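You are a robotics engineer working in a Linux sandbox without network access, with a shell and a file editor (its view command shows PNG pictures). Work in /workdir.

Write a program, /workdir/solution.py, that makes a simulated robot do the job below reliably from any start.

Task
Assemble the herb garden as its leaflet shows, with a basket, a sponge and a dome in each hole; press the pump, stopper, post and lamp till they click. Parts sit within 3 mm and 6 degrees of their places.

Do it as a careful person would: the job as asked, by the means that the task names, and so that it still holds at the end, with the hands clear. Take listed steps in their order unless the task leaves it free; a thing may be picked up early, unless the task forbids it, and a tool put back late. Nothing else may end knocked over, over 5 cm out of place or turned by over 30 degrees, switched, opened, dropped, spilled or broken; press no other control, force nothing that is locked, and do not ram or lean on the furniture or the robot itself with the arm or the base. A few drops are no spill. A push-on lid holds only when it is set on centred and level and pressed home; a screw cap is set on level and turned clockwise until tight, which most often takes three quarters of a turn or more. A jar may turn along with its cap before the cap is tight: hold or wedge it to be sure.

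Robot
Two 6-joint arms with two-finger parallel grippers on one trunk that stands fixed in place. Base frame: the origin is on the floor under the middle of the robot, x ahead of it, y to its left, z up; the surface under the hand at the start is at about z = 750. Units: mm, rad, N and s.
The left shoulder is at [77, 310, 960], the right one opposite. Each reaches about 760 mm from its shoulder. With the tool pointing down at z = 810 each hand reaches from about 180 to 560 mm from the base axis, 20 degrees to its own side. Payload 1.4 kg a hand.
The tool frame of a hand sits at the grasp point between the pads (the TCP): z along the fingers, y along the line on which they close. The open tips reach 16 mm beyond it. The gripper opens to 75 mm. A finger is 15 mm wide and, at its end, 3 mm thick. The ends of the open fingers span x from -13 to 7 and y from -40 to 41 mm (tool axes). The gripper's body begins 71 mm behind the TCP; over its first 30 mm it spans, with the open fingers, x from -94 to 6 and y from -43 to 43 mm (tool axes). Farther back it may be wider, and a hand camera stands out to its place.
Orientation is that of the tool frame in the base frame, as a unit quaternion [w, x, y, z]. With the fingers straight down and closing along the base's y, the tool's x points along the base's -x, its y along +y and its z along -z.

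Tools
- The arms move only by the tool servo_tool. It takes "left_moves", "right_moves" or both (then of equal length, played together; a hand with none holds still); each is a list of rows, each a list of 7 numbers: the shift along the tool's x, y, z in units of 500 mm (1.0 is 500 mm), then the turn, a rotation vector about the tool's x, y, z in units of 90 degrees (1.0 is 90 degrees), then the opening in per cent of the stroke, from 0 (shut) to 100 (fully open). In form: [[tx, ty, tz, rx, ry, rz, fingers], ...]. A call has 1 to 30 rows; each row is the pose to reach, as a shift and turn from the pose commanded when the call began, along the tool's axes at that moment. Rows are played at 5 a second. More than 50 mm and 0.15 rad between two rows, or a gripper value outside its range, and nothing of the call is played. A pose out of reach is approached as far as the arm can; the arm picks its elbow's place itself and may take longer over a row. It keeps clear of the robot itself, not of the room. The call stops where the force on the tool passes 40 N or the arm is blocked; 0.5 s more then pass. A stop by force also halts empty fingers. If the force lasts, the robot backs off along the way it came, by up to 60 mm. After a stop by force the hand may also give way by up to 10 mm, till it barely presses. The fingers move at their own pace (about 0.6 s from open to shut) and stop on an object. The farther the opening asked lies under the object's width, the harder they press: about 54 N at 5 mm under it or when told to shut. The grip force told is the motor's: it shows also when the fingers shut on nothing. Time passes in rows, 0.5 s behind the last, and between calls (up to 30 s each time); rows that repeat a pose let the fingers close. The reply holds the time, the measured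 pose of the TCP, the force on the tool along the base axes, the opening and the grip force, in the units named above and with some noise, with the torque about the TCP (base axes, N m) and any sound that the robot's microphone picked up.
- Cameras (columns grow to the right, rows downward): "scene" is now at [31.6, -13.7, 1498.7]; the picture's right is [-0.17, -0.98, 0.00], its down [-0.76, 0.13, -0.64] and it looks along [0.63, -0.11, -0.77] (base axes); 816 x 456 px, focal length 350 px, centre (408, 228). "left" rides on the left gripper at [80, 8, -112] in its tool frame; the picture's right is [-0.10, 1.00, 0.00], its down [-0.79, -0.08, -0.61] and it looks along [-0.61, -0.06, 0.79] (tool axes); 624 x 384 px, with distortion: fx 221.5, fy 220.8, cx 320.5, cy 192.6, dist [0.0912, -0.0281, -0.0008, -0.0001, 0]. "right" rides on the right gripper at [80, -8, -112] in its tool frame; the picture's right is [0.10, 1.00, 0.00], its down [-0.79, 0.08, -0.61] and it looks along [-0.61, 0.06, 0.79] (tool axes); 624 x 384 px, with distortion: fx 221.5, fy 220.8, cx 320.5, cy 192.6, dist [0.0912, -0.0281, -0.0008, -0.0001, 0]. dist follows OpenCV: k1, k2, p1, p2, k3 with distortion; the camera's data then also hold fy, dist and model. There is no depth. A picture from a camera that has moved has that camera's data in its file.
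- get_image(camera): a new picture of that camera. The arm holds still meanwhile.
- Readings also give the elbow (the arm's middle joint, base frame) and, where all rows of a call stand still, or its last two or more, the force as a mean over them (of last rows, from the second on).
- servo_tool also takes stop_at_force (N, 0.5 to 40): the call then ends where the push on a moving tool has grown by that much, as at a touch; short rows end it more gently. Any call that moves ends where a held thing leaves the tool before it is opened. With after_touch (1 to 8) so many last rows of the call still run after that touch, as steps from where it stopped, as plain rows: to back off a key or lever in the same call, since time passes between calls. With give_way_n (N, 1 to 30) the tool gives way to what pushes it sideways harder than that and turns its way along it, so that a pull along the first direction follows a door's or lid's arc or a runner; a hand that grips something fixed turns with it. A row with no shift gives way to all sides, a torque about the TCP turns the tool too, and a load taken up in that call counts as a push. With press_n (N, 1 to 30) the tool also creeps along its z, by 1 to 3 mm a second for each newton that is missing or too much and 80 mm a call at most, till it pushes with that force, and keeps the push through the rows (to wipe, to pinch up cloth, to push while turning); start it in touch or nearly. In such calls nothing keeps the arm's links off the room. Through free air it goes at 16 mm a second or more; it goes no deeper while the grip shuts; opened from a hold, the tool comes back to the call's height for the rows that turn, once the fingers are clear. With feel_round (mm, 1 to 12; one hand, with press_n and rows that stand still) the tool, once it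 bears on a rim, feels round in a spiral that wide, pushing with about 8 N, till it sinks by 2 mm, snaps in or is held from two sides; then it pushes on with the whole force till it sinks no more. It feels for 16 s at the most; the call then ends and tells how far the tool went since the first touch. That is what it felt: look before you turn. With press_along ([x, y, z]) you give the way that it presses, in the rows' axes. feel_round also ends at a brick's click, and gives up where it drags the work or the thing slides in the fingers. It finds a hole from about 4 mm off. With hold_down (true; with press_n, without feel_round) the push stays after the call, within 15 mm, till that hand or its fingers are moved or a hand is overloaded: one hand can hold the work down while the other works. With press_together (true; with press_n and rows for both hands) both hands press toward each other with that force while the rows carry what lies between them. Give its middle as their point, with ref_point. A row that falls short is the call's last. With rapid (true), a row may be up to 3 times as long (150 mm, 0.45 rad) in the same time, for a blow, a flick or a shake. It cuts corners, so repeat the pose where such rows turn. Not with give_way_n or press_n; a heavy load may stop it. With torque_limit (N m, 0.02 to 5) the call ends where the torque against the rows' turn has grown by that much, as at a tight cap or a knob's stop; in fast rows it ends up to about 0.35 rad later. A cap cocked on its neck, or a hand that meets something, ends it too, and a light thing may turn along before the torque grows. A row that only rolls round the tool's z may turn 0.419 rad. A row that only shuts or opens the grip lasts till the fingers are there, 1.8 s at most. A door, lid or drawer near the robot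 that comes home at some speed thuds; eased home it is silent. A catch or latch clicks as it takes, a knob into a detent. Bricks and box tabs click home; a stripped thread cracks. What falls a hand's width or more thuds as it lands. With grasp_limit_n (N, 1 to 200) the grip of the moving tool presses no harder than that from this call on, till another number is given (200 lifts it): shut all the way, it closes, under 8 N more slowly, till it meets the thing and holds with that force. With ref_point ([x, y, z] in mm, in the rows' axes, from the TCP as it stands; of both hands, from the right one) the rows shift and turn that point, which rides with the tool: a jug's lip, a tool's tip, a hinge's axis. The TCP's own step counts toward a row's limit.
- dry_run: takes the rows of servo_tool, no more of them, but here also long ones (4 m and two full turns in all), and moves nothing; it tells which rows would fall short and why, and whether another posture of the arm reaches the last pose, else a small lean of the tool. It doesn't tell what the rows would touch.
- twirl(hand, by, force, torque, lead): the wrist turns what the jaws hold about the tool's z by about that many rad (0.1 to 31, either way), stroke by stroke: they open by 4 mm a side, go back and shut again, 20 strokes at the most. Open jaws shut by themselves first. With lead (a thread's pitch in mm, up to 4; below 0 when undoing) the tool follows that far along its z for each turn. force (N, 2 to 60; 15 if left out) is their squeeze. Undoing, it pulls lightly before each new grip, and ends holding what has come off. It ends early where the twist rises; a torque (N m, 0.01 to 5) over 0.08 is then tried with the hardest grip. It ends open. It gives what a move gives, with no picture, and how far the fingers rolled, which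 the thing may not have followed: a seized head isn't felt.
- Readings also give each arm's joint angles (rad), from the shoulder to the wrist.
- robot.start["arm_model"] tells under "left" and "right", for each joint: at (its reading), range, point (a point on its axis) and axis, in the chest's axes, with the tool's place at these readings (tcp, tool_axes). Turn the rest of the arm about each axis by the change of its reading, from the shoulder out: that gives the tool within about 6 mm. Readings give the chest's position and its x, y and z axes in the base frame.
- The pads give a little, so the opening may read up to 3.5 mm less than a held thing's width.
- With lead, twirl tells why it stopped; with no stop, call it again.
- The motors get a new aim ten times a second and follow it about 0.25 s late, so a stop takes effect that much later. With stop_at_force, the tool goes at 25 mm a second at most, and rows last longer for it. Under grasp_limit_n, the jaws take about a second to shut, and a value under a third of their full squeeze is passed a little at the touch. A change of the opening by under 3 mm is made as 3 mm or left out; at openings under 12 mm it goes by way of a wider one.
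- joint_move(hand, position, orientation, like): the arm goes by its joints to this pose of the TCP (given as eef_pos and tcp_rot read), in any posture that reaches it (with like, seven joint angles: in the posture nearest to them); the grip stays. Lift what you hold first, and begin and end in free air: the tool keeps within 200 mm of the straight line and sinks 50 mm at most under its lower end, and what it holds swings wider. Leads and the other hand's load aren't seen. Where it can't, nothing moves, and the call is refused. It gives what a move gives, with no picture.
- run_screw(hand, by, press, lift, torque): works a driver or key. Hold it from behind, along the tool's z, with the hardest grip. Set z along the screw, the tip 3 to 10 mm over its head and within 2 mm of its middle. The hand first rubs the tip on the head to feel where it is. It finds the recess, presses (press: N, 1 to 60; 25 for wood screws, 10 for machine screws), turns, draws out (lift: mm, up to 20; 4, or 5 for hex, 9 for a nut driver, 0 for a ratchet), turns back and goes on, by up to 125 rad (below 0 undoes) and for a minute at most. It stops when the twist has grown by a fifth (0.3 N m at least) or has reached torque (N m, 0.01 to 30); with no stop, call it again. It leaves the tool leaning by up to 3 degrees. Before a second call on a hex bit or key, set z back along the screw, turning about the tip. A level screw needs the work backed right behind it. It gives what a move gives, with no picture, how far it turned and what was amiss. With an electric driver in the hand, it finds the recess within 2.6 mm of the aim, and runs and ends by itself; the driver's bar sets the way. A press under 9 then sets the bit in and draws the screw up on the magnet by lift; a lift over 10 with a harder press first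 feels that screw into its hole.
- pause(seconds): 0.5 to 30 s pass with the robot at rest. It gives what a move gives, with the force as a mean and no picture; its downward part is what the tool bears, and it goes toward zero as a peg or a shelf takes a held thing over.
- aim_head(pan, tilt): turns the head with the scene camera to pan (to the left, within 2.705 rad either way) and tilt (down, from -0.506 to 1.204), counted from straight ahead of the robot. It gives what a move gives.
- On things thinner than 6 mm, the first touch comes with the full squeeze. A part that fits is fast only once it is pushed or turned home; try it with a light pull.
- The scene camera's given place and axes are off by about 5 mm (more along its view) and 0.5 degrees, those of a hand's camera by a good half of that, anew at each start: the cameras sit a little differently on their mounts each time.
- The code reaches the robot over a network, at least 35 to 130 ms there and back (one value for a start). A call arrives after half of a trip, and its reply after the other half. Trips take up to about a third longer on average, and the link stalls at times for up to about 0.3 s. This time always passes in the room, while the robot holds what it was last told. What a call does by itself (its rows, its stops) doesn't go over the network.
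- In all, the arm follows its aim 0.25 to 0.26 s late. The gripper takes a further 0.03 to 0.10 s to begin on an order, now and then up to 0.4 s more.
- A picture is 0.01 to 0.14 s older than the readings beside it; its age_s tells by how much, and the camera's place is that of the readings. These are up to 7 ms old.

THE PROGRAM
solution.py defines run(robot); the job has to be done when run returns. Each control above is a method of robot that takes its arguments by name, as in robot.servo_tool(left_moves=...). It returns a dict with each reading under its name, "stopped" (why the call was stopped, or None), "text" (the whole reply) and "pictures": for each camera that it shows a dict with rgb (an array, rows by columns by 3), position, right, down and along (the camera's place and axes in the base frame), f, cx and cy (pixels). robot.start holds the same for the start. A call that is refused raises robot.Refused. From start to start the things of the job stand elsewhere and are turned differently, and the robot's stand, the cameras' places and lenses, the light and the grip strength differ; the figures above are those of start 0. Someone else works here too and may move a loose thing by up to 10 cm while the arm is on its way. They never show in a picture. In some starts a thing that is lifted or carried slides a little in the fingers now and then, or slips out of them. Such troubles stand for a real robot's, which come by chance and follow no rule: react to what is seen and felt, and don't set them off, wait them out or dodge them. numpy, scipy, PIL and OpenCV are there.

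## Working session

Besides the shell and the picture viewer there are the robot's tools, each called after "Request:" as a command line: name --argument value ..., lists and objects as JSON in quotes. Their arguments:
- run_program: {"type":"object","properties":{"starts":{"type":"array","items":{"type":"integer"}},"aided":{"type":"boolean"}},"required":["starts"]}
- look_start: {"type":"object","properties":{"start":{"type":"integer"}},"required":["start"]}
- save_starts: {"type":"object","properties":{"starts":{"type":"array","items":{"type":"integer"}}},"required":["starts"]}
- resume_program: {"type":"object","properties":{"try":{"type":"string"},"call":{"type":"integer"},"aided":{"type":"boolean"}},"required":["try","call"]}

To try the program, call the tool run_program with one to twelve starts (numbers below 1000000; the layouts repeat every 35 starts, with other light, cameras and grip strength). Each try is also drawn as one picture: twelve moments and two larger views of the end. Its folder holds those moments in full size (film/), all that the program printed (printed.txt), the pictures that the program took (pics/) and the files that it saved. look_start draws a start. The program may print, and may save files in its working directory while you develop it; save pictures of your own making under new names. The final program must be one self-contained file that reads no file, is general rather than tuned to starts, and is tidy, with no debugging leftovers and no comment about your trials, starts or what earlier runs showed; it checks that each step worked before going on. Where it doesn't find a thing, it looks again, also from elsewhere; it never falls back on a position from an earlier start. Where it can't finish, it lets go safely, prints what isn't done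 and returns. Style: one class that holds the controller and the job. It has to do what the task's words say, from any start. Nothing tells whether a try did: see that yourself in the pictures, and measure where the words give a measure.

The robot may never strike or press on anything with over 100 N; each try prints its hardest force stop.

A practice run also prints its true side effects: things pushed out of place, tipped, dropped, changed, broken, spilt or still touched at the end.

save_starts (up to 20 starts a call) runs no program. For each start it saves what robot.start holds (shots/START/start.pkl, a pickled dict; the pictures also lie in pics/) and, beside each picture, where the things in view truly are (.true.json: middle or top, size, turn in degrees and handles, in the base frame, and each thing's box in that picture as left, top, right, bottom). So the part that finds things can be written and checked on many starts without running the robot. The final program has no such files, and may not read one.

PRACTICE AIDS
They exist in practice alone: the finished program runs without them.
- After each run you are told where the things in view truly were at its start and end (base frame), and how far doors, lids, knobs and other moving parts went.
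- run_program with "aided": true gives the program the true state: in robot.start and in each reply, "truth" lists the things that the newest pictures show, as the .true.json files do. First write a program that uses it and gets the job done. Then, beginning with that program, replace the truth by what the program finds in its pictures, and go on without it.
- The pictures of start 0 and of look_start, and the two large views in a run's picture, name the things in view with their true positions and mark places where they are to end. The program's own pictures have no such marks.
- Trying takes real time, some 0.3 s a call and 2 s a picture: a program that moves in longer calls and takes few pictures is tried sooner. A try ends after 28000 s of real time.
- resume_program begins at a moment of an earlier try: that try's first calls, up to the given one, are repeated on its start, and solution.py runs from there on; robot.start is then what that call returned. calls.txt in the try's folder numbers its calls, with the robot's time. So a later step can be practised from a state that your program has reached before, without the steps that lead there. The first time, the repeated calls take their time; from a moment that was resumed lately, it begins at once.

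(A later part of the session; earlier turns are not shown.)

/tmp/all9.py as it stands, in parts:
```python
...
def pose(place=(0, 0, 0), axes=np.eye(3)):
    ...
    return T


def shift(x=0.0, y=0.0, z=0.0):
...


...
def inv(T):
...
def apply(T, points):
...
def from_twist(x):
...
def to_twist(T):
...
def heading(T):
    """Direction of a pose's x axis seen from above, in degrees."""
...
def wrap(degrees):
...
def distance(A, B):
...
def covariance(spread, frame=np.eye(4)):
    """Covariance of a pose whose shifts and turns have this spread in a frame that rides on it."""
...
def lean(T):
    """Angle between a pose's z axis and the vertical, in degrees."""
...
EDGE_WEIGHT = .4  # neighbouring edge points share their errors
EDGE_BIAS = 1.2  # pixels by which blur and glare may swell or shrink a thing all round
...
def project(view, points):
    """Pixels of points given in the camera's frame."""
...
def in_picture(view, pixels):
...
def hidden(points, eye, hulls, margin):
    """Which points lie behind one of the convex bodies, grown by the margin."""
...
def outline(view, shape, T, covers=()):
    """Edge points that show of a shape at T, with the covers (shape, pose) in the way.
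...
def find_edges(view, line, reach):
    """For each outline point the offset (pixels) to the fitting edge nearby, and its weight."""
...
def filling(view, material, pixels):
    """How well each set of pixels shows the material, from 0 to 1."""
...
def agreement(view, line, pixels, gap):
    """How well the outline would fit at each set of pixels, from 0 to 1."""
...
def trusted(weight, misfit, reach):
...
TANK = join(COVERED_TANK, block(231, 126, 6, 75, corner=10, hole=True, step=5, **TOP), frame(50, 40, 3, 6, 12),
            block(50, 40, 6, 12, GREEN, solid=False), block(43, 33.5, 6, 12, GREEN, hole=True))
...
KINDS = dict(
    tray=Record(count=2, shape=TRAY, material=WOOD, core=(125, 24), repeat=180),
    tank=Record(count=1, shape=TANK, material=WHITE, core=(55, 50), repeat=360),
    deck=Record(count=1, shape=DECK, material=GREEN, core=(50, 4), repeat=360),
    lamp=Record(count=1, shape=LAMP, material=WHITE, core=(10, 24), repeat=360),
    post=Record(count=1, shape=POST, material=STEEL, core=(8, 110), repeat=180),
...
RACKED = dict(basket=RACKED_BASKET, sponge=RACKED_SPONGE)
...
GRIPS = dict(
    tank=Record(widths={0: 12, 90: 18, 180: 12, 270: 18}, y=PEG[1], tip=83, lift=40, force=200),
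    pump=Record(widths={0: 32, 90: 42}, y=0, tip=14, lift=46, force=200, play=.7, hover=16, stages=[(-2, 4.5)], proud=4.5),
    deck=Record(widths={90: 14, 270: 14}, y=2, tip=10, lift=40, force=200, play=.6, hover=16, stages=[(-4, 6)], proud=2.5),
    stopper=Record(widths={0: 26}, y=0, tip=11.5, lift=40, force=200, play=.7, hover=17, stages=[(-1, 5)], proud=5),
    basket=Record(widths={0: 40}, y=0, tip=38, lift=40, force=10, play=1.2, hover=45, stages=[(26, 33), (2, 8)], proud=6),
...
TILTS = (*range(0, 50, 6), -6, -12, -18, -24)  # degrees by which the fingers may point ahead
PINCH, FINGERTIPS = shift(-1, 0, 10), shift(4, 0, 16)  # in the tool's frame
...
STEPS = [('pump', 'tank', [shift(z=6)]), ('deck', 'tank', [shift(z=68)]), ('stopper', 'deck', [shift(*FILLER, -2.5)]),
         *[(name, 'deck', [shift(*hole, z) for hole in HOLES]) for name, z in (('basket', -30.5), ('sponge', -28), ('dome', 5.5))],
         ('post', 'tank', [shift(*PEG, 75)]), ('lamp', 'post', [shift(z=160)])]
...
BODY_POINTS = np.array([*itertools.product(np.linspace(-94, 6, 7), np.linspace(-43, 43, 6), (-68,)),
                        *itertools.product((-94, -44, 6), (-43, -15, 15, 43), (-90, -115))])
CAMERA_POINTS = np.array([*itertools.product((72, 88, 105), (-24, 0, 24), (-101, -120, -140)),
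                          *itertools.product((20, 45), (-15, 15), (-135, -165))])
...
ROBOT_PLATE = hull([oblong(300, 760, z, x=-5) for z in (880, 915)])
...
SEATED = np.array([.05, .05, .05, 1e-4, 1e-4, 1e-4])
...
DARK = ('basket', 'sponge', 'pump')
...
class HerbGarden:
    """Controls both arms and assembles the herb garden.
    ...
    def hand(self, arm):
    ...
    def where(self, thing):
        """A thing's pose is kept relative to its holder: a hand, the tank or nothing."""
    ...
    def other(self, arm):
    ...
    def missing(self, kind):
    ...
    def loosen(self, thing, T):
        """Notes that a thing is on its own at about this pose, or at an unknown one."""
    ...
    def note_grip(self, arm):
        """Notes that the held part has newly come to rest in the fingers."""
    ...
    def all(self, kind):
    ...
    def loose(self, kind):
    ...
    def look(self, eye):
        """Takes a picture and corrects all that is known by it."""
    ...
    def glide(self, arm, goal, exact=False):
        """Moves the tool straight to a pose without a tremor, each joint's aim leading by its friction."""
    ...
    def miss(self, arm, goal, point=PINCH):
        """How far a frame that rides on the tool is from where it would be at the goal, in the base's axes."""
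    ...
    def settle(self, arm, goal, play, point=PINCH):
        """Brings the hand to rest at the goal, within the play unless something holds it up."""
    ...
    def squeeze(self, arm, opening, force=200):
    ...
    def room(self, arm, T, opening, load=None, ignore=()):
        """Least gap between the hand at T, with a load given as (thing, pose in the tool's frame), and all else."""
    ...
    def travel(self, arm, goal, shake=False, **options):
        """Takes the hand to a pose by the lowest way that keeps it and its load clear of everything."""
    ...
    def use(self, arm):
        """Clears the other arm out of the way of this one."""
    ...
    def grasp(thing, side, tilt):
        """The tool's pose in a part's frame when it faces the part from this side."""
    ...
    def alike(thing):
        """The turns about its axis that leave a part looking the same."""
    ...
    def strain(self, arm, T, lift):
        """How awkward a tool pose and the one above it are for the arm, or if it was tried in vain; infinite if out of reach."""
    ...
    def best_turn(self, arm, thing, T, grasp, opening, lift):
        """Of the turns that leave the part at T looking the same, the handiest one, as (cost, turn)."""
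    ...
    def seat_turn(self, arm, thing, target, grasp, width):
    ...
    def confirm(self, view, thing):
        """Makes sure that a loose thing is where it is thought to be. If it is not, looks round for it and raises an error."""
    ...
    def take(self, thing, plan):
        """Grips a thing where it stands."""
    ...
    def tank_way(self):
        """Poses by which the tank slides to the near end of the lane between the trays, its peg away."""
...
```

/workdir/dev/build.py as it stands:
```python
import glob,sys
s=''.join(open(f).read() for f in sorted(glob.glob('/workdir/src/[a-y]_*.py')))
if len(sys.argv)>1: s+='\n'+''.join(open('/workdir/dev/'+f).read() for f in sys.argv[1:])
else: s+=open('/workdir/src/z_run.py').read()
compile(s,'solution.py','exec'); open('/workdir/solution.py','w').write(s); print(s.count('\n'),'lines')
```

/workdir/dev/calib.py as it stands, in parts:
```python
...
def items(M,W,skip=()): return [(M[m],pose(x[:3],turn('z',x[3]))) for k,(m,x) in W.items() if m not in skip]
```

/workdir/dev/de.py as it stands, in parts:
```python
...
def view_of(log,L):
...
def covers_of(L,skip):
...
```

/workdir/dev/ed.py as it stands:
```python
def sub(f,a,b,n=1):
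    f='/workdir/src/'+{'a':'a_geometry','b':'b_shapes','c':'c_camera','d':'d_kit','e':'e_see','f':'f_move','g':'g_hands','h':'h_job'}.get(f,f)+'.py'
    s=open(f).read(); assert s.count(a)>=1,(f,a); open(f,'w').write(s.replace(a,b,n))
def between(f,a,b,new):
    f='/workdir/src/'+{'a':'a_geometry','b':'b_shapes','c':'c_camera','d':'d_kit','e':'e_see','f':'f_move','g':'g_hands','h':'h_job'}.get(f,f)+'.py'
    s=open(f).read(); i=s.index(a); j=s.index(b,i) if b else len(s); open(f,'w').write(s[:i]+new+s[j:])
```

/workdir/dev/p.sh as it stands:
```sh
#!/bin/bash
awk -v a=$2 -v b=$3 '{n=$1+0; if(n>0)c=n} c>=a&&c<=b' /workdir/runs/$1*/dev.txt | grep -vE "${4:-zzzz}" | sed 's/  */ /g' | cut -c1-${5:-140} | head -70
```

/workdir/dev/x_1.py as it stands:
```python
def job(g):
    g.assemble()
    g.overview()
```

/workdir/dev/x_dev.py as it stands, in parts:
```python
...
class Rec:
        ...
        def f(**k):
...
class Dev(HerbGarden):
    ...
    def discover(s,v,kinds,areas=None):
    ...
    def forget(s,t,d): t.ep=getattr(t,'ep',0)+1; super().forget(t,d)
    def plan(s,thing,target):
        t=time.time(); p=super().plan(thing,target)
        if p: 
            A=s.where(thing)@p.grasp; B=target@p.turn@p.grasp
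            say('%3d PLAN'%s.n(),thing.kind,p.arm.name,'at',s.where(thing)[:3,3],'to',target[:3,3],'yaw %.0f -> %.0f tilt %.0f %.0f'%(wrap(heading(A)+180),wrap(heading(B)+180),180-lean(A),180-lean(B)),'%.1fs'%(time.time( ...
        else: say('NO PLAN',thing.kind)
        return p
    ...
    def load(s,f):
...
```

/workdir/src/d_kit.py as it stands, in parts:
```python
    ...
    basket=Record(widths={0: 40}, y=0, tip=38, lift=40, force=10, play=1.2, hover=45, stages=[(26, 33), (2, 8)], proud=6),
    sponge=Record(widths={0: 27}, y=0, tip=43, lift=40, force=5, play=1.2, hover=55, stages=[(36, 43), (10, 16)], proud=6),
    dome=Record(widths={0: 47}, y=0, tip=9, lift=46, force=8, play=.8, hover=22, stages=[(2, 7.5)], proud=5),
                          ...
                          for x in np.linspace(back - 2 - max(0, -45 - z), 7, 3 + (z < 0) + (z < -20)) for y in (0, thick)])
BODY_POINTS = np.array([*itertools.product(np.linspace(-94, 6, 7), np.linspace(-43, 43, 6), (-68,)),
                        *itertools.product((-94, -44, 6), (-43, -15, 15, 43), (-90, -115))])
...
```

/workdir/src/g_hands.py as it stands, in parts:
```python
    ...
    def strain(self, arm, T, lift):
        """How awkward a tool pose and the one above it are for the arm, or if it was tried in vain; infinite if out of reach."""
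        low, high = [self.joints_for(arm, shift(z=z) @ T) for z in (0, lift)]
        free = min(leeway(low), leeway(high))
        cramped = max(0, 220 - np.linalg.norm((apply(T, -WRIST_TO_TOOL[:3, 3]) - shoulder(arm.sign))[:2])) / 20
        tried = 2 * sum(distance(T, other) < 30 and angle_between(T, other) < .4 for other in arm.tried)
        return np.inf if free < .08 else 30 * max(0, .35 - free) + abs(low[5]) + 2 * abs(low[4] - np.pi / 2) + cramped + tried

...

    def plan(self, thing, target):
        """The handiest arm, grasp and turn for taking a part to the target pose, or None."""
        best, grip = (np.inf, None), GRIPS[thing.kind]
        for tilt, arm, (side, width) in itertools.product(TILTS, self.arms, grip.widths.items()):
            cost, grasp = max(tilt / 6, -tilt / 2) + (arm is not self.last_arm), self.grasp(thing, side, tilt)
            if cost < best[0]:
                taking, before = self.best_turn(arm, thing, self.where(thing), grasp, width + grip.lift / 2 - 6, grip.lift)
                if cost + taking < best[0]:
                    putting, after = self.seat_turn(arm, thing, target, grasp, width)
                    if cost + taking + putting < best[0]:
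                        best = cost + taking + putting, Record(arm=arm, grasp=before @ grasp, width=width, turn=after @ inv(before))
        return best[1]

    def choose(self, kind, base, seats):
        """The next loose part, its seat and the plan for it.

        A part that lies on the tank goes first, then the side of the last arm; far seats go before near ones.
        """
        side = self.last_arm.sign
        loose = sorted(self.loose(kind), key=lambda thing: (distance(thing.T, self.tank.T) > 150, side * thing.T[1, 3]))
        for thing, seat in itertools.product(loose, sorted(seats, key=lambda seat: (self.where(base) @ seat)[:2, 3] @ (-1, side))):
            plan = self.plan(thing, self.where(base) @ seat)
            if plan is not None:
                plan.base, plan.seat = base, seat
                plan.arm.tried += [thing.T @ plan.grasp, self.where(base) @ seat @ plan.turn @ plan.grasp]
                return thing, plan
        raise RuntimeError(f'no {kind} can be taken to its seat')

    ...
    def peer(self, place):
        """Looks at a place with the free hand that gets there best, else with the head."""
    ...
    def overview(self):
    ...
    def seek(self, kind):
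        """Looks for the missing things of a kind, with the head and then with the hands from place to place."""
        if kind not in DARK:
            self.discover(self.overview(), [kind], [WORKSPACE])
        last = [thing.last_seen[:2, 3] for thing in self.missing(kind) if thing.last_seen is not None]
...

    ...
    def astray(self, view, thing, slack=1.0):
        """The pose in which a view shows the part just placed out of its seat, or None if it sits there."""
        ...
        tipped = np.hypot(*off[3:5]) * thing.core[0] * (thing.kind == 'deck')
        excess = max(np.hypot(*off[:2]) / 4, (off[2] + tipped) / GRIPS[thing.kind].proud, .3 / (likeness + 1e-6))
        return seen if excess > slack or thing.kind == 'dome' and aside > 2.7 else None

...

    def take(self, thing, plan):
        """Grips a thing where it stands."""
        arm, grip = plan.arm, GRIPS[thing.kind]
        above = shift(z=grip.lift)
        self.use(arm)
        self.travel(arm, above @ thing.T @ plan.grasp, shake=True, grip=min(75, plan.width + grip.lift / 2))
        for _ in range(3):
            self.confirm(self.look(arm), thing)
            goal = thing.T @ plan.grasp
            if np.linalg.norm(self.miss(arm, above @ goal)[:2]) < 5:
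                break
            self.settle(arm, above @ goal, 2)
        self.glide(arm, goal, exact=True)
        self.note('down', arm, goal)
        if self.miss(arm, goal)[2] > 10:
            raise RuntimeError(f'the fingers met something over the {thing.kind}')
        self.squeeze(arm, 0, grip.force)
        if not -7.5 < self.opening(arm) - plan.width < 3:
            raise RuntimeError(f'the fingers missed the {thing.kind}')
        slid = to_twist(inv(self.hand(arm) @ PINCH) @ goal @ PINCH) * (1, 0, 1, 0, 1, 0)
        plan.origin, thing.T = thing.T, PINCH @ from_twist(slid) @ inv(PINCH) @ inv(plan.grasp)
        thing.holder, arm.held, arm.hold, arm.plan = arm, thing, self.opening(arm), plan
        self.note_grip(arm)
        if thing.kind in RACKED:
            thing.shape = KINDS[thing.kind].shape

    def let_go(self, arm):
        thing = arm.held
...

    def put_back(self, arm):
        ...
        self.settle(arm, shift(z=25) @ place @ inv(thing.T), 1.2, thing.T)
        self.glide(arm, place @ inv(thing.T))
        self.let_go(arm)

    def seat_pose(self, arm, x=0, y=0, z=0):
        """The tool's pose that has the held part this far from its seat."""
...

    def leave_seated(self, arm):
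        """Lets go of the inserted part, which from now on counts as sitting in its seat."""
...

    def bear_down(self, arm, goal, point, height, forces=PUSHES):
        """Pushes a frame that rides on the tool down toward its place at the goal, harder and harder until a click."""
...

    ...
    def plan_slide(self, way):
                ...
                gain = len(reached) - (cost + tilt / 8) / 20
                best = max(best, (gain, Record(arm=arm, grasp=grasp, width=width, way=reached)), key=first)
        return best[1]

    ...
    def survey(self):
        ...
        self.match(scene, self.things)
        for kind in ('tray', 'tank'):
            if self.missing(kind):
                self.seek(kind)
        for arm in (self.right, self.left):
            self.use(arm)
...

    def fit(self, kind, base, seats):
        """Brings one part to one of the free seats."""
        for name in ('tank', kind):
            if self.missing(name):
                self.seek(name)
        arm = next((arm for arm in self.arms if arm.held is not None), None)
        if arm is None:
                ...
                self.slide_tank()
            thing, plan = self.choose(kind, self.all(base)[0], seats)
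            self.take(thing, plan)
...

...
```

```bash
cd /workdir/dev; ./p.sh 022_start144 222 240 'discover' 150 | head -14; grep -n 'seated dome\|centred\|true seat' ../runs/022_start144/dev.txt | tail -16 | sed 's/  */ /g' | cut -c1-140; tail -12 ../runs/022_start144/dev.txt | sed 's/  */ /g' | cut -c1-150
```

```text
223 look r [ 2.5 -2.6 -0.0 | -0.5 -0.1 -0.0] 
223 confirm sponge 0.68
226 look r [ 0.1 0.1 -0.2 | -0.1 0.0 0.1] 
226 confirm sponge 0.66
228 down r [ 0.5 0.5 -1.4 | -0.0 -0.1 0.0] F [-1.3 -0.6 1.4] op 47.3 
230 STOP stopped in row 6 (right hand): the held thing left the tool; the commanded pose is now the measured one
230 SETBACK the sponge slipped out of the fingers
235 look l [ -0.3 -0.9 3.7 | -0.5 -0.2 0.2] ta82 de81 st91 do05 do11 ba66 ba83 ba78 ba78 sp87 sp87
235 find sponge 0.58 [480.2 28. 774. ] -0/0
235 PLAN sponge right at [480.2 28. 774. ] to [ 362.4 -286.8 789.7] yaw 60 -> 29 tilt 30 30 0.2s
239 look r [ 1.0 -1.4 0.7 | -0.1 -0.1 -0.1] 
239 confirm sponge 0.63
240 down r [ 0.2 2.4 1.0 | 0.0 -0.2 0.3] F [-0.2 -0.8 2.5] op 47.1 
218: true seat-part ERR [ 0.2 -0.3 -1.1]
235:288 centred r [ -0.7 -0.2 0.7 | 0.1 0.2 0.0] F [ 0.1 -0.4 0.9] op 47.1 ERR [ 0.5 -0.3 0.7]
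237:292 seated dome 0.83 -> 0.83 [ 0. 0. -0.] [0. 0. 0.] aside 1.0
238: true seat-part ERR [ 0.3 -0.6 0.1]
250:305 centred r [ 0.5 -0.1 0.7 | 0.1 0.0 -0.0] F [0.2 1.3 1.7] op 46.9 ERR [ 0.6 -0.3 -0.1]
252:309 seated dome 0.77 -> 0.77 [0. 0. 0.] [0. 0. 0.] aside 0.8
253: true seat-part ERR [-0.6 -0.5 0.2]
265:331 centred r [ 4.5 1.6 4.9 | 0.5 -1.0 0.1] F [-0.5 0.1 5. ] op 46.9 ERR [-1.8 -1.6 -0.7]
271:343 centred r [ 0.0 0.5 0.9 | 0.1 0.1 0.0] F [-0.3 -0.5 -1.1] op 46.9 ERR [ 0.8 -0.5 0.3]
273:347 seated dome 0.78 -> 0.78 [-0. 0. 0.] [0. 0. 0.] aside 1.9
274: true seat-part ERR [-1.1 -1.1 0.4]
299:378 centred r [ -0.5 0.5 1.7 | -0.0 -0.1 0.2] F [-0.5 -1.9 0.8] op 46.6 ERR [-0.8 0.1 0.1]
301:382 seated dome 0.70 -> 0.70 [-0. 0. 0.] [0. 0. 0.] aside 1.0
302: true seat-part ERR [-0.8 -1.3 0.4]
329: true seat-part ERR [-0.3 0.2 -1.5]
366: true seat-part 
448 in 5 r [ 5.3 0.9 12.7 | 0.1 -1.7 0.0] F [2.6 0.1 6. ] op 31.7 
449 press 4 r [ -0.7 0.1 12.7 | 0.1 -0.4 0.2] F [1.5 1.8 3.5] op 31.7 
450 press 10 r [ -1.7 -0.1 9.5 | -0.2 0.6 0.2] F [1.9 1.8 6.6] op 31.7 
451 press 15 r [ -3.3 -0.3 4.1 | -0.3 1.5 0.3] F [ 1.2 1.2 12.1] op 31.7 
452 press 19 r [ -3.7 -0.6 1.9 | -0.1 0.8 0.2] F [-0.3 0.1 16.8] op 31.7 
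453 HEARD 'snap'
453 press 23 r [ -5.8 -0.8 -5.9 | -0.4 1.9 0.3] F [ 0.5 1.2 18.3] op 31.7 snap 
454 eased r [ 0.2 0.2 1.2 | 0.1 0.2 0.0] F [-0.8 1. -2.3] op 31.7 
458 look r [ 0.4 -0.3 -0.7 | 0.1 -0.2 0.0] la72
458 seated lamp 0.56 -> 0.56 [0. 0. 0.] [0. 0. 0.] aside 0.1
 true seat-part 
461 look s [ -0.5 0.0 -0.5 | -0.0 -0.1 -0.0] ta60 de95 la73 po03 st97 do81 do80 do80 do83
```

```bash
cd /workdir/dev; python3 - <<'EOF'
import pickle,numpy as np
st,log=pickle.load(open('/workdir/runs/022_start144/log.pkl','rb')); prev=None
for i,(n,k,c) in enumerate(log):
    for x in c.get('truth') or []:
        if i>280 and 'dome' in x['name'] and abs(x['centre'][0]-307)<9 and abs(x['centre'][1]+153)<9:
            v=(x['centre'],x['tilt'])
            if v!=prev: print(i+1,v)
            prev=v
EOF
grep -E 'PLAN (pump|dome|post|lamp)|PRESS' ../runs/022_start144/dev.txt | sed 's/  */ /g'| cut -c1-130;  grep -E 'PLAN (pump)' ../runs/022_start132/dev.txt | sed 's/  */ /g'| cut -c1-130; cat v.py; python3 v.py 022_start132 40 43 x0.6
```

```text
356 ([307.0, -151.0, 875.0], 1)
358 ([306.0, -150.0, 862.0], 1)
360 ([307.0, -152.0, 862.0], 1)
361 ([306.0, -151.0, 861.0], 1)
363 ([315.0, -147.0, 852.0], 2)
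364 ([306.0, -153.0, 878.0], 5)
366 ([306.0, -150.0, 864.0], 1)
367 ([305.0, -151.0, 861.0], 1)
368 ([306.0, -152.0, 861.0], 1)
370 ([315.0, -147.0, 853.0], 0)
371 ([306.0, -153.0, 879.0], 2)
373 ([309.0, -153.0, 864.0], 2)
374 ([306.0, -153.0, 863.0], 2)
375 ([307.0, -152.0, 862.0], 2)
377 ([306.0, -153.0, 841.0], 1)
378 ([305.0, -153.0, 843.0], 2)
380 ([305.0, -153.0, 841.0], 0)
448 ([307.0, -153.0, 843.0], 1)
 27 PLAN pump right at [328.7 -6.3 774. ] to [ 337.2 -219.4 756. ] yaw -0 -> -1 tilt 0 0 0.0s
 45 PRESS pump right yaw 29 tilt 0
 92 PRESS stopper right yaw 59 tilt 0
270 PLAN dome right at [404. -42.9 774. ] to [ 362.1 -287.2 823.4] yaw 74 -> -1 tilt 0 0 0.0s
274 PLAN dome right at [306. -42. 774.] to [ 361.7 -287.4 823.5] yaw 44 -> 29 tilt 0 0 0.3s
292 PLAN dome right at [402.8 25.7 774. ] to [ 303.4 -286.2 823.6] yaw 44 -> -1 tilt 12 12 0.1s
309 PLAN dome right at [402.2 98.5 774. ] to [ 363.2 -155. 823.8] yaw 42 -> 29 tilt 24 24 0.1s
347 PLAN dome right at [401.9 169. 774. ] to [ 305. -154. 823.9] yaw 60 -> 44 tilt 36 36 0.2s
382 PLAN post right at [ 547.6 -467.5 774. ] to [ 415.4 -221.4 825. ] yaw -1 -> -1 tilt 36 36 0.0s
416 PRESS post right yaw -1 tilt 25
427 PLAN lamp right at [ 554.1 -547.2 774. ] to [ 416.9 -222.6 985. ] yaw -0 -> -1 tilt 30 30 0.0s
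 25 PLAN pump right at [216. 49.3 774. ] to [ 267.8 -160.8 756. ] yaw -1 -> -0 tilt 12 12 0.1s
101 PLAN pump right at [215.6 48.8 777.2] to [ 267.3 -160.9 756. ] yaw -1 -> -0 tilt 12 12 0.1s
155 PLAN pump right at [217.3 50.4 779.3] to [ 266.7 -161.8 756. ] yaw 90 -> 90 tilt 0 0 0.1s
import sys,cv2,zoom,glob
run=glob.glob('/workdir/runs/'+sys.argv[1]+'*')[0]; ims=[]; sc=.75
for a in sys.argv[2:]:
    if a[0]=='x': sc=float(a[1:]); continue
    n,_,box=a.partition(':'); im=cv2.imread('%s/v%03d.jpg'%(run,int(n)))
    if box: x0,y0,x1,y1=map(int,box.split(',')); im=im[y0:y1,x0:x1]
    im=cv2.resize(im,None,fx=sc,fy=sc,interpolation=cv2.INTER_AREA if sc<1 else cv2.INTER_CUBIC); cv2.putText(im,n,(5,20),0,.7,(0,255,0),2); ims.append(im)
zoom.pack(ims,1900)
```

View /workdir/dev/m.png

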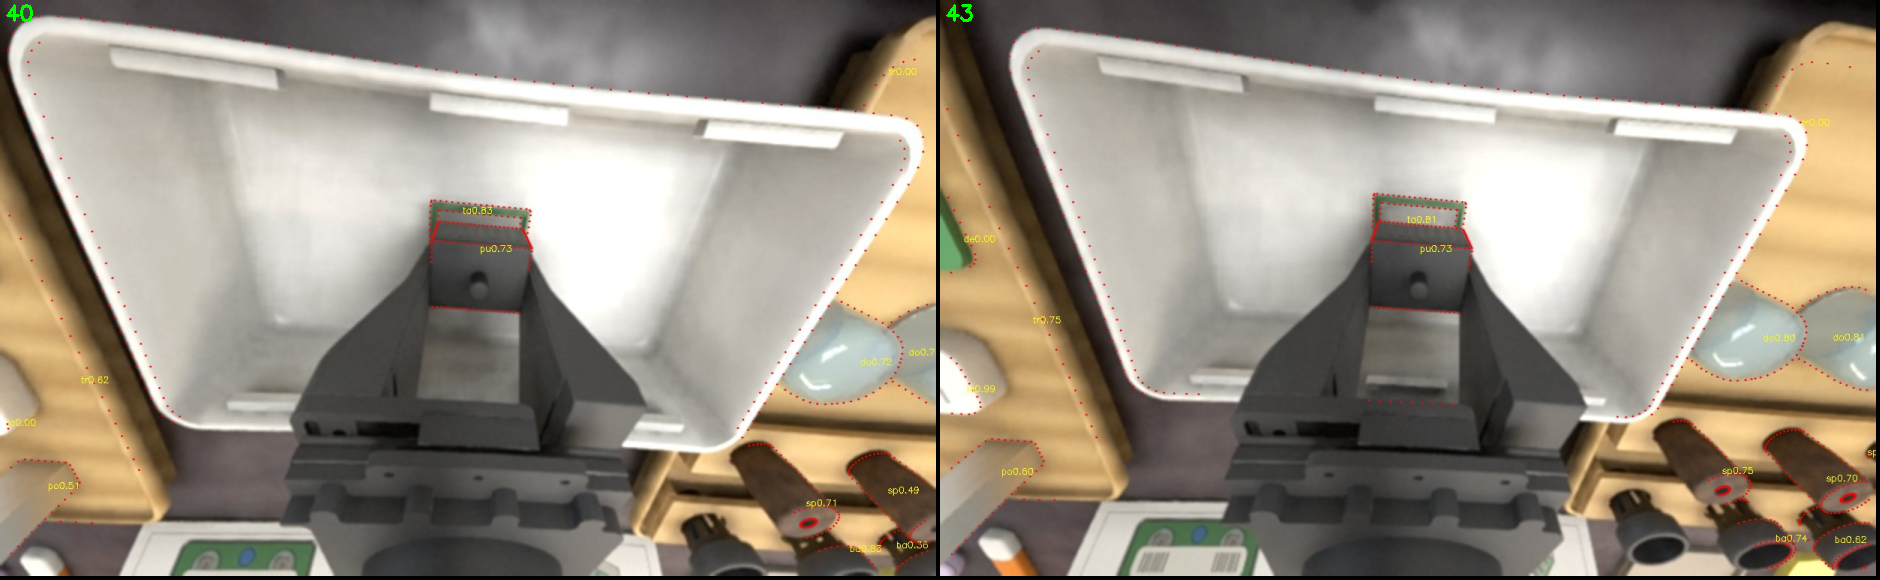

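```bash
cd /workdir/dev; cat > cp.py <<'EOF'
from lib import *
import sys
out=[]
for p in sys.argv[1:]:
  for d in sorted(glob.glob('/workdir/runs/'+p+'*')):
    if not os.path.exists(d+'/log.pkl'): continue
    st,log=pickle.load(open(d+'/log.pkl','rb')); best={}
    for i,(n,k,c) in enumerate(log):
        for a in ('left','right'):
            if a+'_moves' in k:
                w,x,y,z=c[a+'_tcp_rot']; T=pose(c[a+'_eef_pos'],Rotation.from_quat([x,y,z,w]).as_matrix()); P=apply(T,CAMERA_POINTS); g=(P@ROBOT_PLATE[:,:3].T+ROBOT_PLATE[:,3]).max(1); j=g.argmin()
                if g[j]<14: out.append((d[-12:],i+1,round(g[j],1),CAMERA_POINTS[j],P[j].round(),np.array(c[a+'_force']),round(180-lean(T))))
import itertools
for d,o in itertools.groupby(out,key=lambda o:o[0]):
    o=list(o); print(len(o),*min(o,key=lambda x:x[2])); print('   maxF',*max(o,key=lambda x:np.linalg.norm(x[5]))[1:])
EOF
python3 cp.py 018 019 021 022 | head -40; python3 - <<'EOF'
import pickle,numpy as np
st,log=pickle.load(open('/workdir/runs/022_start144/log.pkl','rb')); prev=None
for i,(n,k,c) in enumerate(log):
    v=[(x['centre'][2],x['tilt']) for x in c.get('truth') or [] if 'dome' in x['name'] or 'tank' in x['name']]
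    if i>425 and v!=prev and v: print(i+1,[a for a in k][:1],v,c.get('left_eef_pos'),c.get('left_force'))
    prev=v
EOF
```

```text
3 018_start107 240 6.8 [ 105   24 -101] [ 152. -265.  919.] [0.  0.5 2.2] 18
   maxF 242 6.9 [ 105   24 -101] [ 152. -265.  919.] [ 2.2 -1.1 -1.4] 18
13 018_start113 30 0.9 [ 105  -24 -120] [146.  74. 913.] [-2.  -6.1  2. ] 6
   maxF 30 0.9 [ 105  -24 -120] [146.  74. 913.] [-2.  -6.1  2. ] 6
7 018_start114 130 8.0 [ 105   24 -140] [ 153. -298.  912.] [-0.4 -0.1  1.2] 27
   maxF 129 8.2 [ 105   24 -140] [ 153. -298.  912.] [-2.1  0.1  8.1] 27
3 019_start117 324 11.4 [ 105  -24 -140] [155. -68. 926.] [-0.3  0.2  0.9] 31
   maxF 325 12.2 [ 105  -24 -140] [155. -67. 927.] [-1.3  4.2 -0.8] 31
8 019_start118 112 11.2 [ 105  -24 -101] [122. -76. 926.] [ 1.7 -4.   0.8] 11
   maxF 88 14.0 [ 105  -24 -101] [122. -78. 929.] [ 1.6 -5.3  7.4] 11
6 019_start120 286 13.2 [ 105   24 -120] [ 158. -245.  927.] [ 0.9 -0.7  2.7] 17
   maxF 85 13.4 [ 105   24 -140] [ 158. -257.  927.] [ 0.3 -1.3  4.8] 23
11 019_start121 187 0.7 [ 105  -24 -140] [142. -40. 916.] [-0.3 -1.2 -0.2] 29
   maxF 185 1.2 [ 105  -24 -140] [142. -40. 916.] [-0.7  2.5  2.5] 29
8 019_start124 172 5.0 [ 105  -24 -140] [150. -51. 916.] [ 1.7 -4.3  0.3] 31
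   maxF 173 5.3 [ 105  -24 -140] [150. -51. 916.] [-1.   4.7 -1.4] 31
8 019_start126 279 5.3 [ 105   24 -120] [ 150. -249.  915.] [-1.5 -0.7  1.1] 23
   maxF 246 5.8 [ 105   24 -120] [ 149. -250.  921.] [-0.7  0.7  2.7] 23
3 019_start127 224 5.4 [ 105   24 -140] [ 150. -204.  908.] [-0.4 -0.5  1. ] 36
   maxF 223 5.5 [ 105   24 -140] [ 150. -204.  908.] [-1.7 -1.2  2. ] 36
12 019_start128 261 8.2 [ 105   24 -140] [ 145. -194.  923.] [0.3 0.1 1.9] 32
   maxF 349 12.1 [ 105   24 -101] [151. -47. 927.] [-2.1  4.9 -0.5] 12
12 021_start129 420 4.7 [ 105   24 -101] [ 127. -226.  920.] [-0.2 -0.6  3.5] 15
   maxF 81 12.3 [ 105   24 -120] [157. 124. 923.] [-4.2 -5.7  0.3] 3
7 021_start130 234 7.7 [ 105   24 -120] [ 149. -245.  923.] [-1.5  0.6  6. ] 21
   maxF 234 7.7 [ 105   24 -120] [ 149. -245.  923.] [-1.5  0.6  6. ] 21
15 021_start134 171 2.8 [ 105  -24 -101] [148. -26. 909.] [ 0.4 -1.4 -0.3] 20
   maxF 249 12.2 [ 105  -24 -101] [148. -28. 927.] [-1.4  3.8 -1. ] 19
6 021_start135 269 8.5 [ 105   24 -101] [ 154. -245.  907.] [ 0.3 -1.8  0.4] 22
   maxF 298 11.8 [ 105   24 -120] [ 157. -284.  914.] [ 0.  -0.3  3. ] 23
8 021_start137 115 6.5 [ 105   24 -140] [ 152. -307.  908.] [-0.2  0.   3.3] 31
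   maxF 115 6.5 [ 105   24 -140] [ 152. -307.  908.] [-0.2  0.   3.3] 31
3 021_start139 80 11.6 [ 105  -24 -120] [157. 255. 914.] [0.1 0.5 3.3] 2
   maxF 80 11.6 [ 105  -24 -120] [157. 255. 914.] [0.1 0.5 3.3] 2
23 022_start129 331 2.2 [ 105   24 -140] [ 147. -249.  888.] [-1.   0.3 -0.8] 41
   maxF 321 9.2 [ 105   24 -140] [ 154. -244.  908.] [ 0.1 -2.5  6.6] 37
16 022_start132 32 6.9 [  88  -24 -101] [147.  25. 922.] [-0.6 -3.4  2.2] 13
   maxF 214 10.5 [  88  -24 -101] [146. 169. 926.] [1.2 3.4 2.7] 15
3 022_start133 100 13.1 [ 105  -24 -120] [158. 134. 916.] [-0.4 -0.4  1.2] 2
   maxF 101 13.4 [ 105  -24 -120] [158. 135. 916.] [2.  1.9 2.4] 2
448 ['right_moves'] [(799.0, 1), (843.0, 1), (841.0, 1), (843.0, 1), (841.0, 1)] [380.5, -19.5, 1075.8] [-2.7, 2.9, -2.4]
449 ['right_moves'] [(798.0, 0), (843.0, 1), (841.0, 0), (841.0, 0), (841.0, 0)] [380.5, -19.6, 1075.8] [-2.1, 2.5, -1.8]
```

```bash
cd /workdir/dev; cat > cq.py <<'EOF'
from lib import *
import __main__
__main__.Record=Record
d='/workdir/runs/022_start132'; st,log=pickle.load(open(d+'/log.pkl','rb')); looks=pickle.load(open(d+'/looks.pkl','rb'))
L=[x for x in looks if x.n==40][0]; H=L.T@inv(L.mount); tank=L.T@[t.T for t in L.things if t.kind=='tank'][0]; pump=L.T@[t.T for t in L.things if t.kind=='pump'][0]
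print('hand',H[:3,3],lean(H),'read',log[38][2]['right_eef_pos'],log[40][2]['right_eef_pos'],log[40][2]['right_joint angles'],log[40][2]['right_elbow'],'tank',tank[:3,3],'pump',pump[:3,3])
H=shift(z=-2.5)@H
for name,P in (('body',BODY_POINTS),('cam',CAMERA_POINTS)):
    W=apply(H,P)
    for what,hs,Q in (('plate',[ROBOT_PLATE],W),('tank',TANK.hulls,apply(inv(tank),W))):
        g=np.min([(Q@h[:,:3].T+h[:,3]).max(1) for h in hs],0); j=g.argmin(); print(name,what,g[j].round(1),P[j],W[j].round())
print('peg top in tool',apply(inv(H)@tank,[(x,82.5+y,96.5) for x in (-9,9) for y in (-6,6)]).round())
EOF
python3 cq.py; ls ../runs/022_start132/film | head -3
```

```text
hand [ 269.85 -160.89  800.57] 169.01139278614443 read [272.2, -158.1, 797.6] [273.1, -157.1, 795.5] [0.442, 0.463, 0.0, 2.093, 0.712, 1.452, 0.438] [185.1, -240.9, 1196.1] tank [ 267.82 -160.87  750.  ] pump [ 268.91 -160.74  771.14]
body plate 131.9 [  6.  43. -68.] [ 277. -118.  866.]
body tank 3.6 [-77.33   8.6  -68.  ] [ 359. -152.  850.]
cam plate 41.0 [ 105   24 -101] [ 186. -137.  917.]
cam tank 85.9 [  72   24 -101] [ 218. -137.  911.]
peg top in tool [[-64.   9. -62.]
 [-76.   9. -64.]
 [-64.  -9. -62.]
 [-76.  -9. -64.]]
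00_0s.png
01_56s.png
02_120s.png
```

```bash
cd /workdir/dev; cat > ab.py <<'EOF'
from de import *
import collections
def like(v,L,kind,T,skip):
    sh=KINDS[kind].shape; cov=covers_of(L,skip); line=outline(v,sh,T,cov)
    if len(line.points)<10: return None
    off,w=find_edges(v,line,2); tr=trusted(w*EDGE_WEIGHT,off,2)+1e-9; sw=(1-(1+EDGE_BIAS**2*tr.sum())**-.5)*tr/tr.sum(); off=off-sw@off; m=np.mean(w*np.exp(-(off/1.5)**2))
    core=apply(T,HerbGarden.core(KINDS[kind]))
    for s,p in cov: core=core[~hidden(apply(inv(p),core),inv(p)[:3,3],s.hulls,0)]
    px=project(v,core); px=px[in_picture(v,px)]; col=filling(v,KINDS[kind].material,px) if len(px)>3 else .6
    return (m*agreement(v,line,line.pixels[None],1.5)[0]*col)**(1/3)
def one(d):
    st,log=pickle.load(open(d+'/log.pkl','rb')); looks=pickle.load(open(d+'/looks.pkl','rb')); out=[]
    for L in looks[::2]:
        if L.eye=='scene' or not L.ok or any(t.held for t in L.things): continue
        v=None
        for i,(kind,base,seats) in enumerate(STEPS[:6]):
            B=[t for t in L.things if t.kind==base and (t.seated or base=='tank')]
            n=lambda k:sum(t.kind==k and t.seated for t in L.things)
            if not B or kind=='deck' or i>2 and n(STEPS[i-1][0])<len(STEPS[i-1][2]) or i+1<len(STEPS) and n(STEPS[i+1][0]): continue
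            for s in seats:
                T=B[0].T@s
                if np.linalg.norm(T[:3,3])>300 or T[2,3]<120 or np.hypot(*T[:2,3])>.8*T[2,3]: continue
                v=v or view_of(log,L)[0]; here=[t for t in L.things if t.kind==kind and distance(t.T,T)<25]
                l=like(v,L,kind,here[0].T if here else T,here[0] if here else None)
                if l is not None: out.append((kind,bool(here),l))
    return out
C=collections.defaultdict(list)
for o in Pool(2).map(one,sorted(glob.glob('/workdir/runs/022*'))):
    for k,h,l in o: C[k,h].append(l)
for k in sorted(C): print(k,len(C[k]),np.percentile(C[k],[0,5,50,95,100]))
EOF
time python3 ab.py
```

```text
('basket', False) 63 [0.02 0.04 0.07 0.12 0.15]
('basket', True) 48 [0.42 0.45 0.59 0.68 0.71]
('dome', False) 62 [0.   0.02 0.09 0.21 0.25]
('dome', True) 64 [0.33 0.53 0.78 0.88 0.89]
('pump', False) 8 [0.04 0.05 0.09 0.16 0.16]
('pump', True) 12 [0.52 0.55 0.66 0.75 0.76]
('sponge', False) 24 [0.13 0.13 0.19 0.27 0.32]
('sponge', True) 46 [0.22 0.53 0.6  0.64 0.68]
('stopper', False) 8 [0.   0.   0.01 0.02 0.02]
('stopper', True) 12 [0.82 0.84 0.88 0.9  0.91]
real	0m4.171s
user	0m6.411s
sys	0m1.060s
```

```bash
cd /workdir/dev; cat > e.py <<'EOF'
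from ed import *
sub('d',"itertools.product(np.linspace(-94, 6, 7), np.linspace(-43, 43, 6), (-68,))","itertools.product(np.linspace(-94, 6, 11), np.linspace(-43, 43, 9), (-65,))")
sub('d',"stages=[(36, 43), (10, 16)]","stages=[(36, 43), (13, 19)]")
sub('g',"tried = 2 * sum(","tried = 4 * sum(")
sub('g',".3 / (likeness + 1e-6)",".35 / (likeness + 1e-6)")
between('g','    def leave_seated(','    def bear_down(','''    def count_seated(self, thing, base, seat, height):
        """From now on a part counts as sitting in a seat, though it may still stand this high in it."""
        thing.T, thing.holder, thing.drift = inv(self.tank.T) @ self.where(base) @ seat, self.tank, covariance(SEATED)
        play = 2 if thing.kind == 'dome' else .7
        self.forget(thing, covariance([play, play, .05, 1e-4, 1e-4, .005]))
        self.placed = Record(thing=thing, base=base, seat=seat, height=height)

    def leave_seated(self, arm):
        thing, base, seat = arm.held, arm.plan.base, arm.plan.seat
        height = np.clip((self.where(thing) - self.where(base) @ seat)[2, 3], 0, GRIPS[thing.kind].proud)
        self.let_go(arm)
        self.count_seated(thing, base, seat, height)

    def sits_already(self, kind, base, seats):
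        """Looks whether a part that was last known to be at a free seat has ended up in it."""
        for thing, seat in itertools.product(self.missing(kind) + self.loose(kind), seats):
            before, goal = thing.T, self.where(base) @ seat
            last = thing.last_seen if before is None else before
            if last is not None and np.linalg.norm((last - goal)[:2, 3]) < 25:
                self.count_seated(thing, base, seat, GRIPS[kind].proud / 2)
                if self.astray(self.peer(apply(goal, (0, 0, thing.core[1]))), thing) is None:
                    return True
                self.loosen(thing, before)
        return False

''')
sub('g',"""        for name in ('tank', kind):
            if self.missing(name):
                self.seek(name)
""","""        self.seek('tank')
        base = self.all(base)[0]
        if self.trouble is not None and self.sits_already(kind, base, seats):
            return
        self.seek(kind)
""")
sub('g',"self.choose(kind, self.all(base)[0], seats)","self.choose(kind, base, seats)")
sub('g',"""        if kind not in DARK:
            self.discover(self.overview()""","""        if self.missing(kind) and kind not in DARK:
            self.discover(self.overview()""")
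sub('g',"""        for kind in ('tray', 'tank'):
            if self.missing(kind):
                self.seek(kind)
""","""        self.seek('tray')
        self.seek('tank')
""")
EOF
python3 e.py; python3 build.py x_dev.py x_1.py; time python3 mc.py '022'; grep -n "def seek" -A16 ../src/g_hands.py
```

```text
1663 lines
deck plain 12 0 moved 96 0 []
lamp plain 11 0 moved 88 0 []
post plain 11 0 moved 88 0 []
stopper plain 12 0 moved 96 0 []
dome plain 11 0 moved 88 0 []
basket plain 12 0 moved 0 0 []
sponge plain 12 0 moved 0 0 []
pump plain 11 1 moved 95 1 [('132', 214, 52, 89), ('132', 209, 10, 89)]
115:    def seek(self, kind):
116-        """Looks for the missing things of a kind, with the head and then with the hands from place to place."""
117-        if self.missing(kind) and kind not in DARK:
118-            self.discover(self.overview(), [kind], [WORKSPACE])
119-        last = [thing.last_seen[:2, 3] for thing in self.missing(kind) if thing.last_seen is not None]
120-        places = last + [tray.T[:2, 3] for tray in self.all('tray')][::-1]
121-        around = itertools.product((260, 400, 540), range(-600, 400, 190))
122-        for place in places + sorted(map(np.array, around), key=lambda other: np.linalg.norm(other - (places or [0])[0])):
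123-            if self.missing(kind):
124-                self.discover(self.peer(np.r_[place, TABLE + 50]), [kind], [(place, 170)])
125-        if self.missing(kind):
126-            raise RuntimeError(f'a {kind} is nowhere to be seen')
127-
128-    def confirm(self, view, thing):
129-        """Makes sure that a loose thing is where it is thought to be. If it is not, looks round for it and raises an error."""
130-        self.note('confirm %s %.2f' % (thing.kind, self.likeness(view, thing)))
131-        if self.likeness(view, thing) > .4:
real	0m36.215s
user	1m7.564s
sys	0m0.177s
```

```bash
cd /workdir/dev; cat > why.py <<'EOF'
from lib import *
import sys,__main__
__main__.Record=Record
class G(HerbGarden):
    def __init__(s): pass
    def note(s,*a): pass
g=G(); f=sorted(glob.glob('/workdir/runs/'+sys.argv[1]+'/state_*'+sys.argv[2]+'.pkl'),key=lambda f:int(f.split('_')[-2]))[0]; g.__dict__.update(pickle.load(open(f,'rb'))); g.left.tried=[]; g.right.tried=[]
kind=sys.argv[2]; base=[b for k,b,_ in STEPS if k==kind][0]
if kind=='pump': g.tank.T=g.tank_way()[-1]
t=g.loose(kind)[0]; target=g.where(g.all(base)[0])@g.free[0]; grip=GRIPS[kind]; print(t.T[:3,3],target[:3,3])
for tilt,arm,(side,w) in itertools.product(TILTS,g.arms,grip.widths.items()):
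    gr=g.grasp(t,side,tilt); s=''
    ok=0
    for T,op,lift in ((t.T,w+grip.lift/2-6,grip.lift),(shift(z=max(grip.stages[-1][0],0))@target,w+12,grip.hover+20)):
        for tu in g.alike(t):
            P=T@tu@gr; st=g.strain(arm,P,lift)
            if st<np.inf: s+=' yaw %4.0f st %.1f gap %.1f'%(wrap(heading(P)+180),st,min(g.room(arm,shift(z=z)@P,op,ignore=[t,g.other(arm)]) for z in (0,lift/2,lift))); ok+=1; break
        s+=' |'
    if ok==2: print(tilt,arm.name[0],side,s)
EOF
python3 why.py 022_start132 pump; ./p.sh 022_start132 155 185 'look|disc' 130 | head -14
```

```text
[213.68  51.89 774.  ] [ 270.   -164.53  756.  ]
0 r 0  yaw   89 st 0.4 gap -2.4 | yaw  -90 st 9.8 gap 8.0 |
0 r 90  yaw  179 st 7.1 gap -42.0 | yaw    0 st 0.5 gap 4.5 |
6 r 0  yaw   89 st 0.5 gap -2.5 | yaw   90 st 1.2 gap 7.9 |
6 r 90  yaw  179 st 8.9 gap -41.0 | yaw    0 st 0.6 gap 3.9 |
12 l 0  yaw  -91 st 0.9 gap -3.1 | yaw  -90 st 6.9 gap 7.8 |
12 l 90  yaw   -1 st 1.2 gap -14.6 | yaw    0 st 8.5 gap -9.9 |
12 r 0  yaw   89 st 0.6 gap -2.6 | yaw   90 st 1.4 gap 7.8 |
12 r 90  yaw   -1 st 1.5 gap -14.6 | yaw    0 st 0.7 gap -9.9 |
18 l 0  yaw  -91 st 1.1 gap -3.0 | yaw  -90 st 3.2 gap 7.7 |
18 l 90  yaw   -1 st 1.4 gap -16.9 | yaw    0 st 6.8 gap -10.2 |
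18 r 0  yaw   89 st 0.7 gap -2.8 | yaw   90 st 1.6 gap 7.7 |
18 r 90  yaw   -1 st 1.7 gap -16.9 | yaw    0 st 0.9 gap -10.2 |
24 l 0  yaw  -91 st 1.2 gap -2.9 | yaw  -90 st 0.9 gap 7.6 |
24 l 90  yaw   -1 st 1.7 gap -17.2 | yaw    0 st 5.4 gap -17.2 |
24 r 0  yaw   89 st 0.8 gap -2.9 | yaw   90 st 1.9 gap 7.6 |
24 r 90  yaw   -1 st 1.9 gap -17.2 | yaw    0 st 1.0 gap -17.2 |
30 l 0  yaw  -91 st 1.4 gap -2.7 | yaw  -90 st 1.0 gap 7.5 |
30 l 90  yaw   -1 st 1.9 gap -28.3 | yaw    0 st 4.3 gap -14.9 |
30 r 0  yaw   89 st 0.9 gap -3.0 | yaw   90 st 2.2 gap 7.5 |
30 r 90  yaw   -1 st 2.2 gap -28.3 | yaw    0 st 2.4 gap -14.9 |
36 l 0  yaw  -91 st 1.6 gap -2.6 | yaw  -90 st 1.1 gap 2.6 |
36 l 90  yaw   -1 st 2.2 gap -38.9 | yaw    0 st 3.4 gap -13.5 |
36 r 0  yaw   89 st 1.0 gap -3.1 | yaw   90 st 2.5 gap 4.3 |
36 r 90  yaw   -1 st 2.4 gap -38.9 | yaw    0 st 5.7 gap -13.5 |
42 l 0  yaw  -91 st 1.7 gap -2.5 | yaw  -90 st 1.2 gap -5.2 |
42 l 90  yaw   -1 st 2.5 gap -34.6 | yaw    0 st 2.7 gap -16.4 |
42 r 0  yaw   89 st 1.1 gap -3.2 | yaw   90 st 3.0 gap 7.3 |
42 r 90  yaw   -1 st 2.7 gap -34.6 | yaw    0 st 8.7 gap -16.4 |
48 l 0  yaw  -91 st 2.3 gap -2.4 | yaw  -90 st 1.3 gap -13.1 |
48 l 90  yaw   -1 st 2.7 gap -44.3 | yaw    0 st 2.7 gap -16.9 |
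48 r 0  yaw   89 st 1.2 gap -3.3 | yaw   90 st 3.4 gap 7.3 |
48 r 90  yaw   -1 st 3.0 gap -44.3 | yaw    0 st 11.6 gap -16.9 |
-6 r 0  yaw   89 st 0.4 gap -2.3 | yaw  -90 st 7.8 gap 8.1 |
-6 r 90  yaw  179 st 5.8 gap -37.4 | yaw    0 st 0.6 gap -2.8 |
-12 l 90  yaw   -1 st 1.0 gap 7.4 | yaw -180 st 9.7 gap -20.0 |
-12 r 0  yaw   89 st 3.5 gap -2.2 | yaw  -90 st 5.8 gap 8.2 |
-12 r 90  yaw  179 st 4.6 gap -45.4 | yaw    0 st 0.6 gap -1.5 |
-18 l 90  yaw  179 st 9.1 gap -41.7 | yaw -180 st 9.1 gap -30.1 |
-18 r 90  yaw  179 st 3.5 gap -41.7 | yaw    0 st 0.7 gap -4.7 |
-24 l 90  yaw  179 st 7.6 gap -43.9 | yaw -180 st 8.5 gap -38.7 |
-24 r 90  yaw  179 st 2.5 gap -43.9 | yaw    0 st 0.7 gap -3.8 |
155 PLAN pump right at [217.3 50.4 779.3] to [ 266.7 -161.8 756. ] yaw 90 -> 90 tilt 0 0 0.1s
157 confirm pump 0.65
159 down r [ -0.7 -0.9 -2.0 | -0.2 0.2 0.1] F [-0.5 -0.9 1.8] op 55.1 
168 hover r [ 1.3 -0.6 0.6 | -0.2 -0.1 -0.5] F [ 0.2 0.2 -0.7] op 31.1 ERR [ 0.3 -2.6 4.1]
173 hover r [ -0.5 0.8 -0.3 | -0.3 -0.0 0.4] F [ 0.4 1.1 -0.7] op 31.1 ERR [-0.5 -2.1 3.2]
174 in -2 r [ -0.5 -1.8 3.8 | -0.7 0.1 -0.1] F [-1.1 0.1 8.9] op 31.1 ERR [-0.5 -1.6 2.3]
178 seated pump 0.75 -> 0.75 [-0. -0. 0.] [0. 0. 0.] aside 0.8
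 true seat-part ERR [ 0.3 0.8 -1.5]
178 PRESS pump right yaw 30 tilt 0
183 press 4 r [ 0.5 0.2 2.3 | -0.2 0.2 -0.0] F [0.9 1. 3.7] op 15.9 
184 press 10 r [ 0.5 0.2 1.6 | -0.2 0.0 -0.0] F [-1. 0.9 9. ] op 15.9 
185 press 15 r [ 0.4 -0.0 1.1 | -0.2 0.0 -0.0] F [-0.3 0.7 14.3] op 15.9 
```

```bash
cd /workdir/dev; cat > e.py <<'EOF'
from ed import *
between('g','    def plan(self','    def choose(','''    def plan(self, thing, target):
        """The handiest arm, grasp and turn for taking a part to the target pose, or None.

        Where room is short, the hand comes down a little aside, and a finger pushes the part over as it shuts.
        """
        best, grip = (np.inf, None), GRIPS[thing.kind]
        for aside, tilt, arm, (side, width) in itertools.product((0, 8, -8), TILTS, self.arms, grip.widths.items()):
            cost = abs(aside) + max(tilt / 6, -tilt / 2) + (arm is not self.last_arm)
            grasp, opening = self.grasp(thing, side, tilt), min(75, width + grip.lift / 2 + 2 * abs(aside))
            if cost < best[0]:
                taking, before = self.best_turn(arm, thing, self.where(thing), grasp @ shift(y=aside), opening - 6, grip.lift)
                if cost + taking < best[0]:
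                    putting, after = self.seat_turn(arm, thing, target, grasp, width)
                    if cost + taking + putting < best[0]:
                        best = cost + taking + putting, Record(arm=arm, grasp=before @ grasp, aside=aside, width=width,
                                                               opening=opening, turn=after @ inv(before))
        return best[1]

''')
between('g','    def take(self','    def let_go(','''    def take(self, thing, plan):
        """Grips a thing where it stands."""
        arm, above, approach = plan.arm, shift(z=GRIPS[thing.kind].lift), plan.grasp @ shift(y=plan.aside)
        self.use(arm)
        self.travel(arm, above @ thing.T @ approach, shake=True, grip=plan.opening)
        for _ in range(3):
            self.confirm(self.look(arm), thing)
            goal = thing.T @ approach
            if np.linalg.norm(self.miss(arm, above @ goal)[:2]) < 5:
                break
            self.settle(arm, above @ goal, 2)
        self.glide(arm, goal, exact=True)
        self.note('down', arm, goal)
        if self.miss(arm, goal)[2] > 10:
            raise RuntimeError(f'the fingers met something over the {thing.kind}')
        self.squeeze(arm, 0, GRIPS[thing.kind].force)
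        if not -7.5 < self.opening(arm) - plan.width < 3:
            raise RuntimeError(f'the fingers missed the {thing.kind}')
        slid = to_twist(inv(self.hand(arm) @ PINCH) @ goal @ PINCH) * (1, 0, 1, 0, 1, 0)
        plan.origin, thing.T = goal @ inv(plan.grasp), PINCH @ from_twist(slid) @ inv(PINCH) @ inv(plan.grasp)
        thing.holder, arm.held, arm.hold, arm.plan = arm, thing, self.opening(arm), plan
        self.note_grip(arm)
        if thing.kind in RACKED:
            thing.shape = KINDS[thing.kind].shape

''')
sub('g',"""        self.glide(arm, place @ inv(thing.T))
        self.let_go(arm)
""","""        self.glide(arm, place @ inv(thing.T))
        self.let_go(arm)
        self.loosen(thing, place)
""")
sub('g',"Record(arm=arm, grasp=grasp, width=width, way=reached)","Record(arm=arm, grasp=grasp, aside=0, width=width, opening=35, way=reached)")
EOF
python3 e.py; sed -i "s/'%.1fs'%(time.time()-t))\$/'aside %d %.1fs'%(p.aside,time.time()-t))/" x_dev.py; grep -c "aside %d" x_dev.py; python3 build.py x_dev.py x_1.py; time python3 mc.py '022_start13'
```

```text
1
1668 lines
deck plain 4 0 moved 32 0 []
lamp plain 3 0 moved 24 0 []
post plain 3 0 moved 24 0 []
stopper plain 4 0 moved 32 0 []
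dome plain 3 0 moved 24 0 []
basket plain 4 0 moved 0 0 []
sponge plain 4 0 moved 0 0 []
pump plain 4 0 moved 31 1 [('132', 209, 10, 89)]
real	0m15.727s
user	0m28.597s
sys	0m0.087s
```

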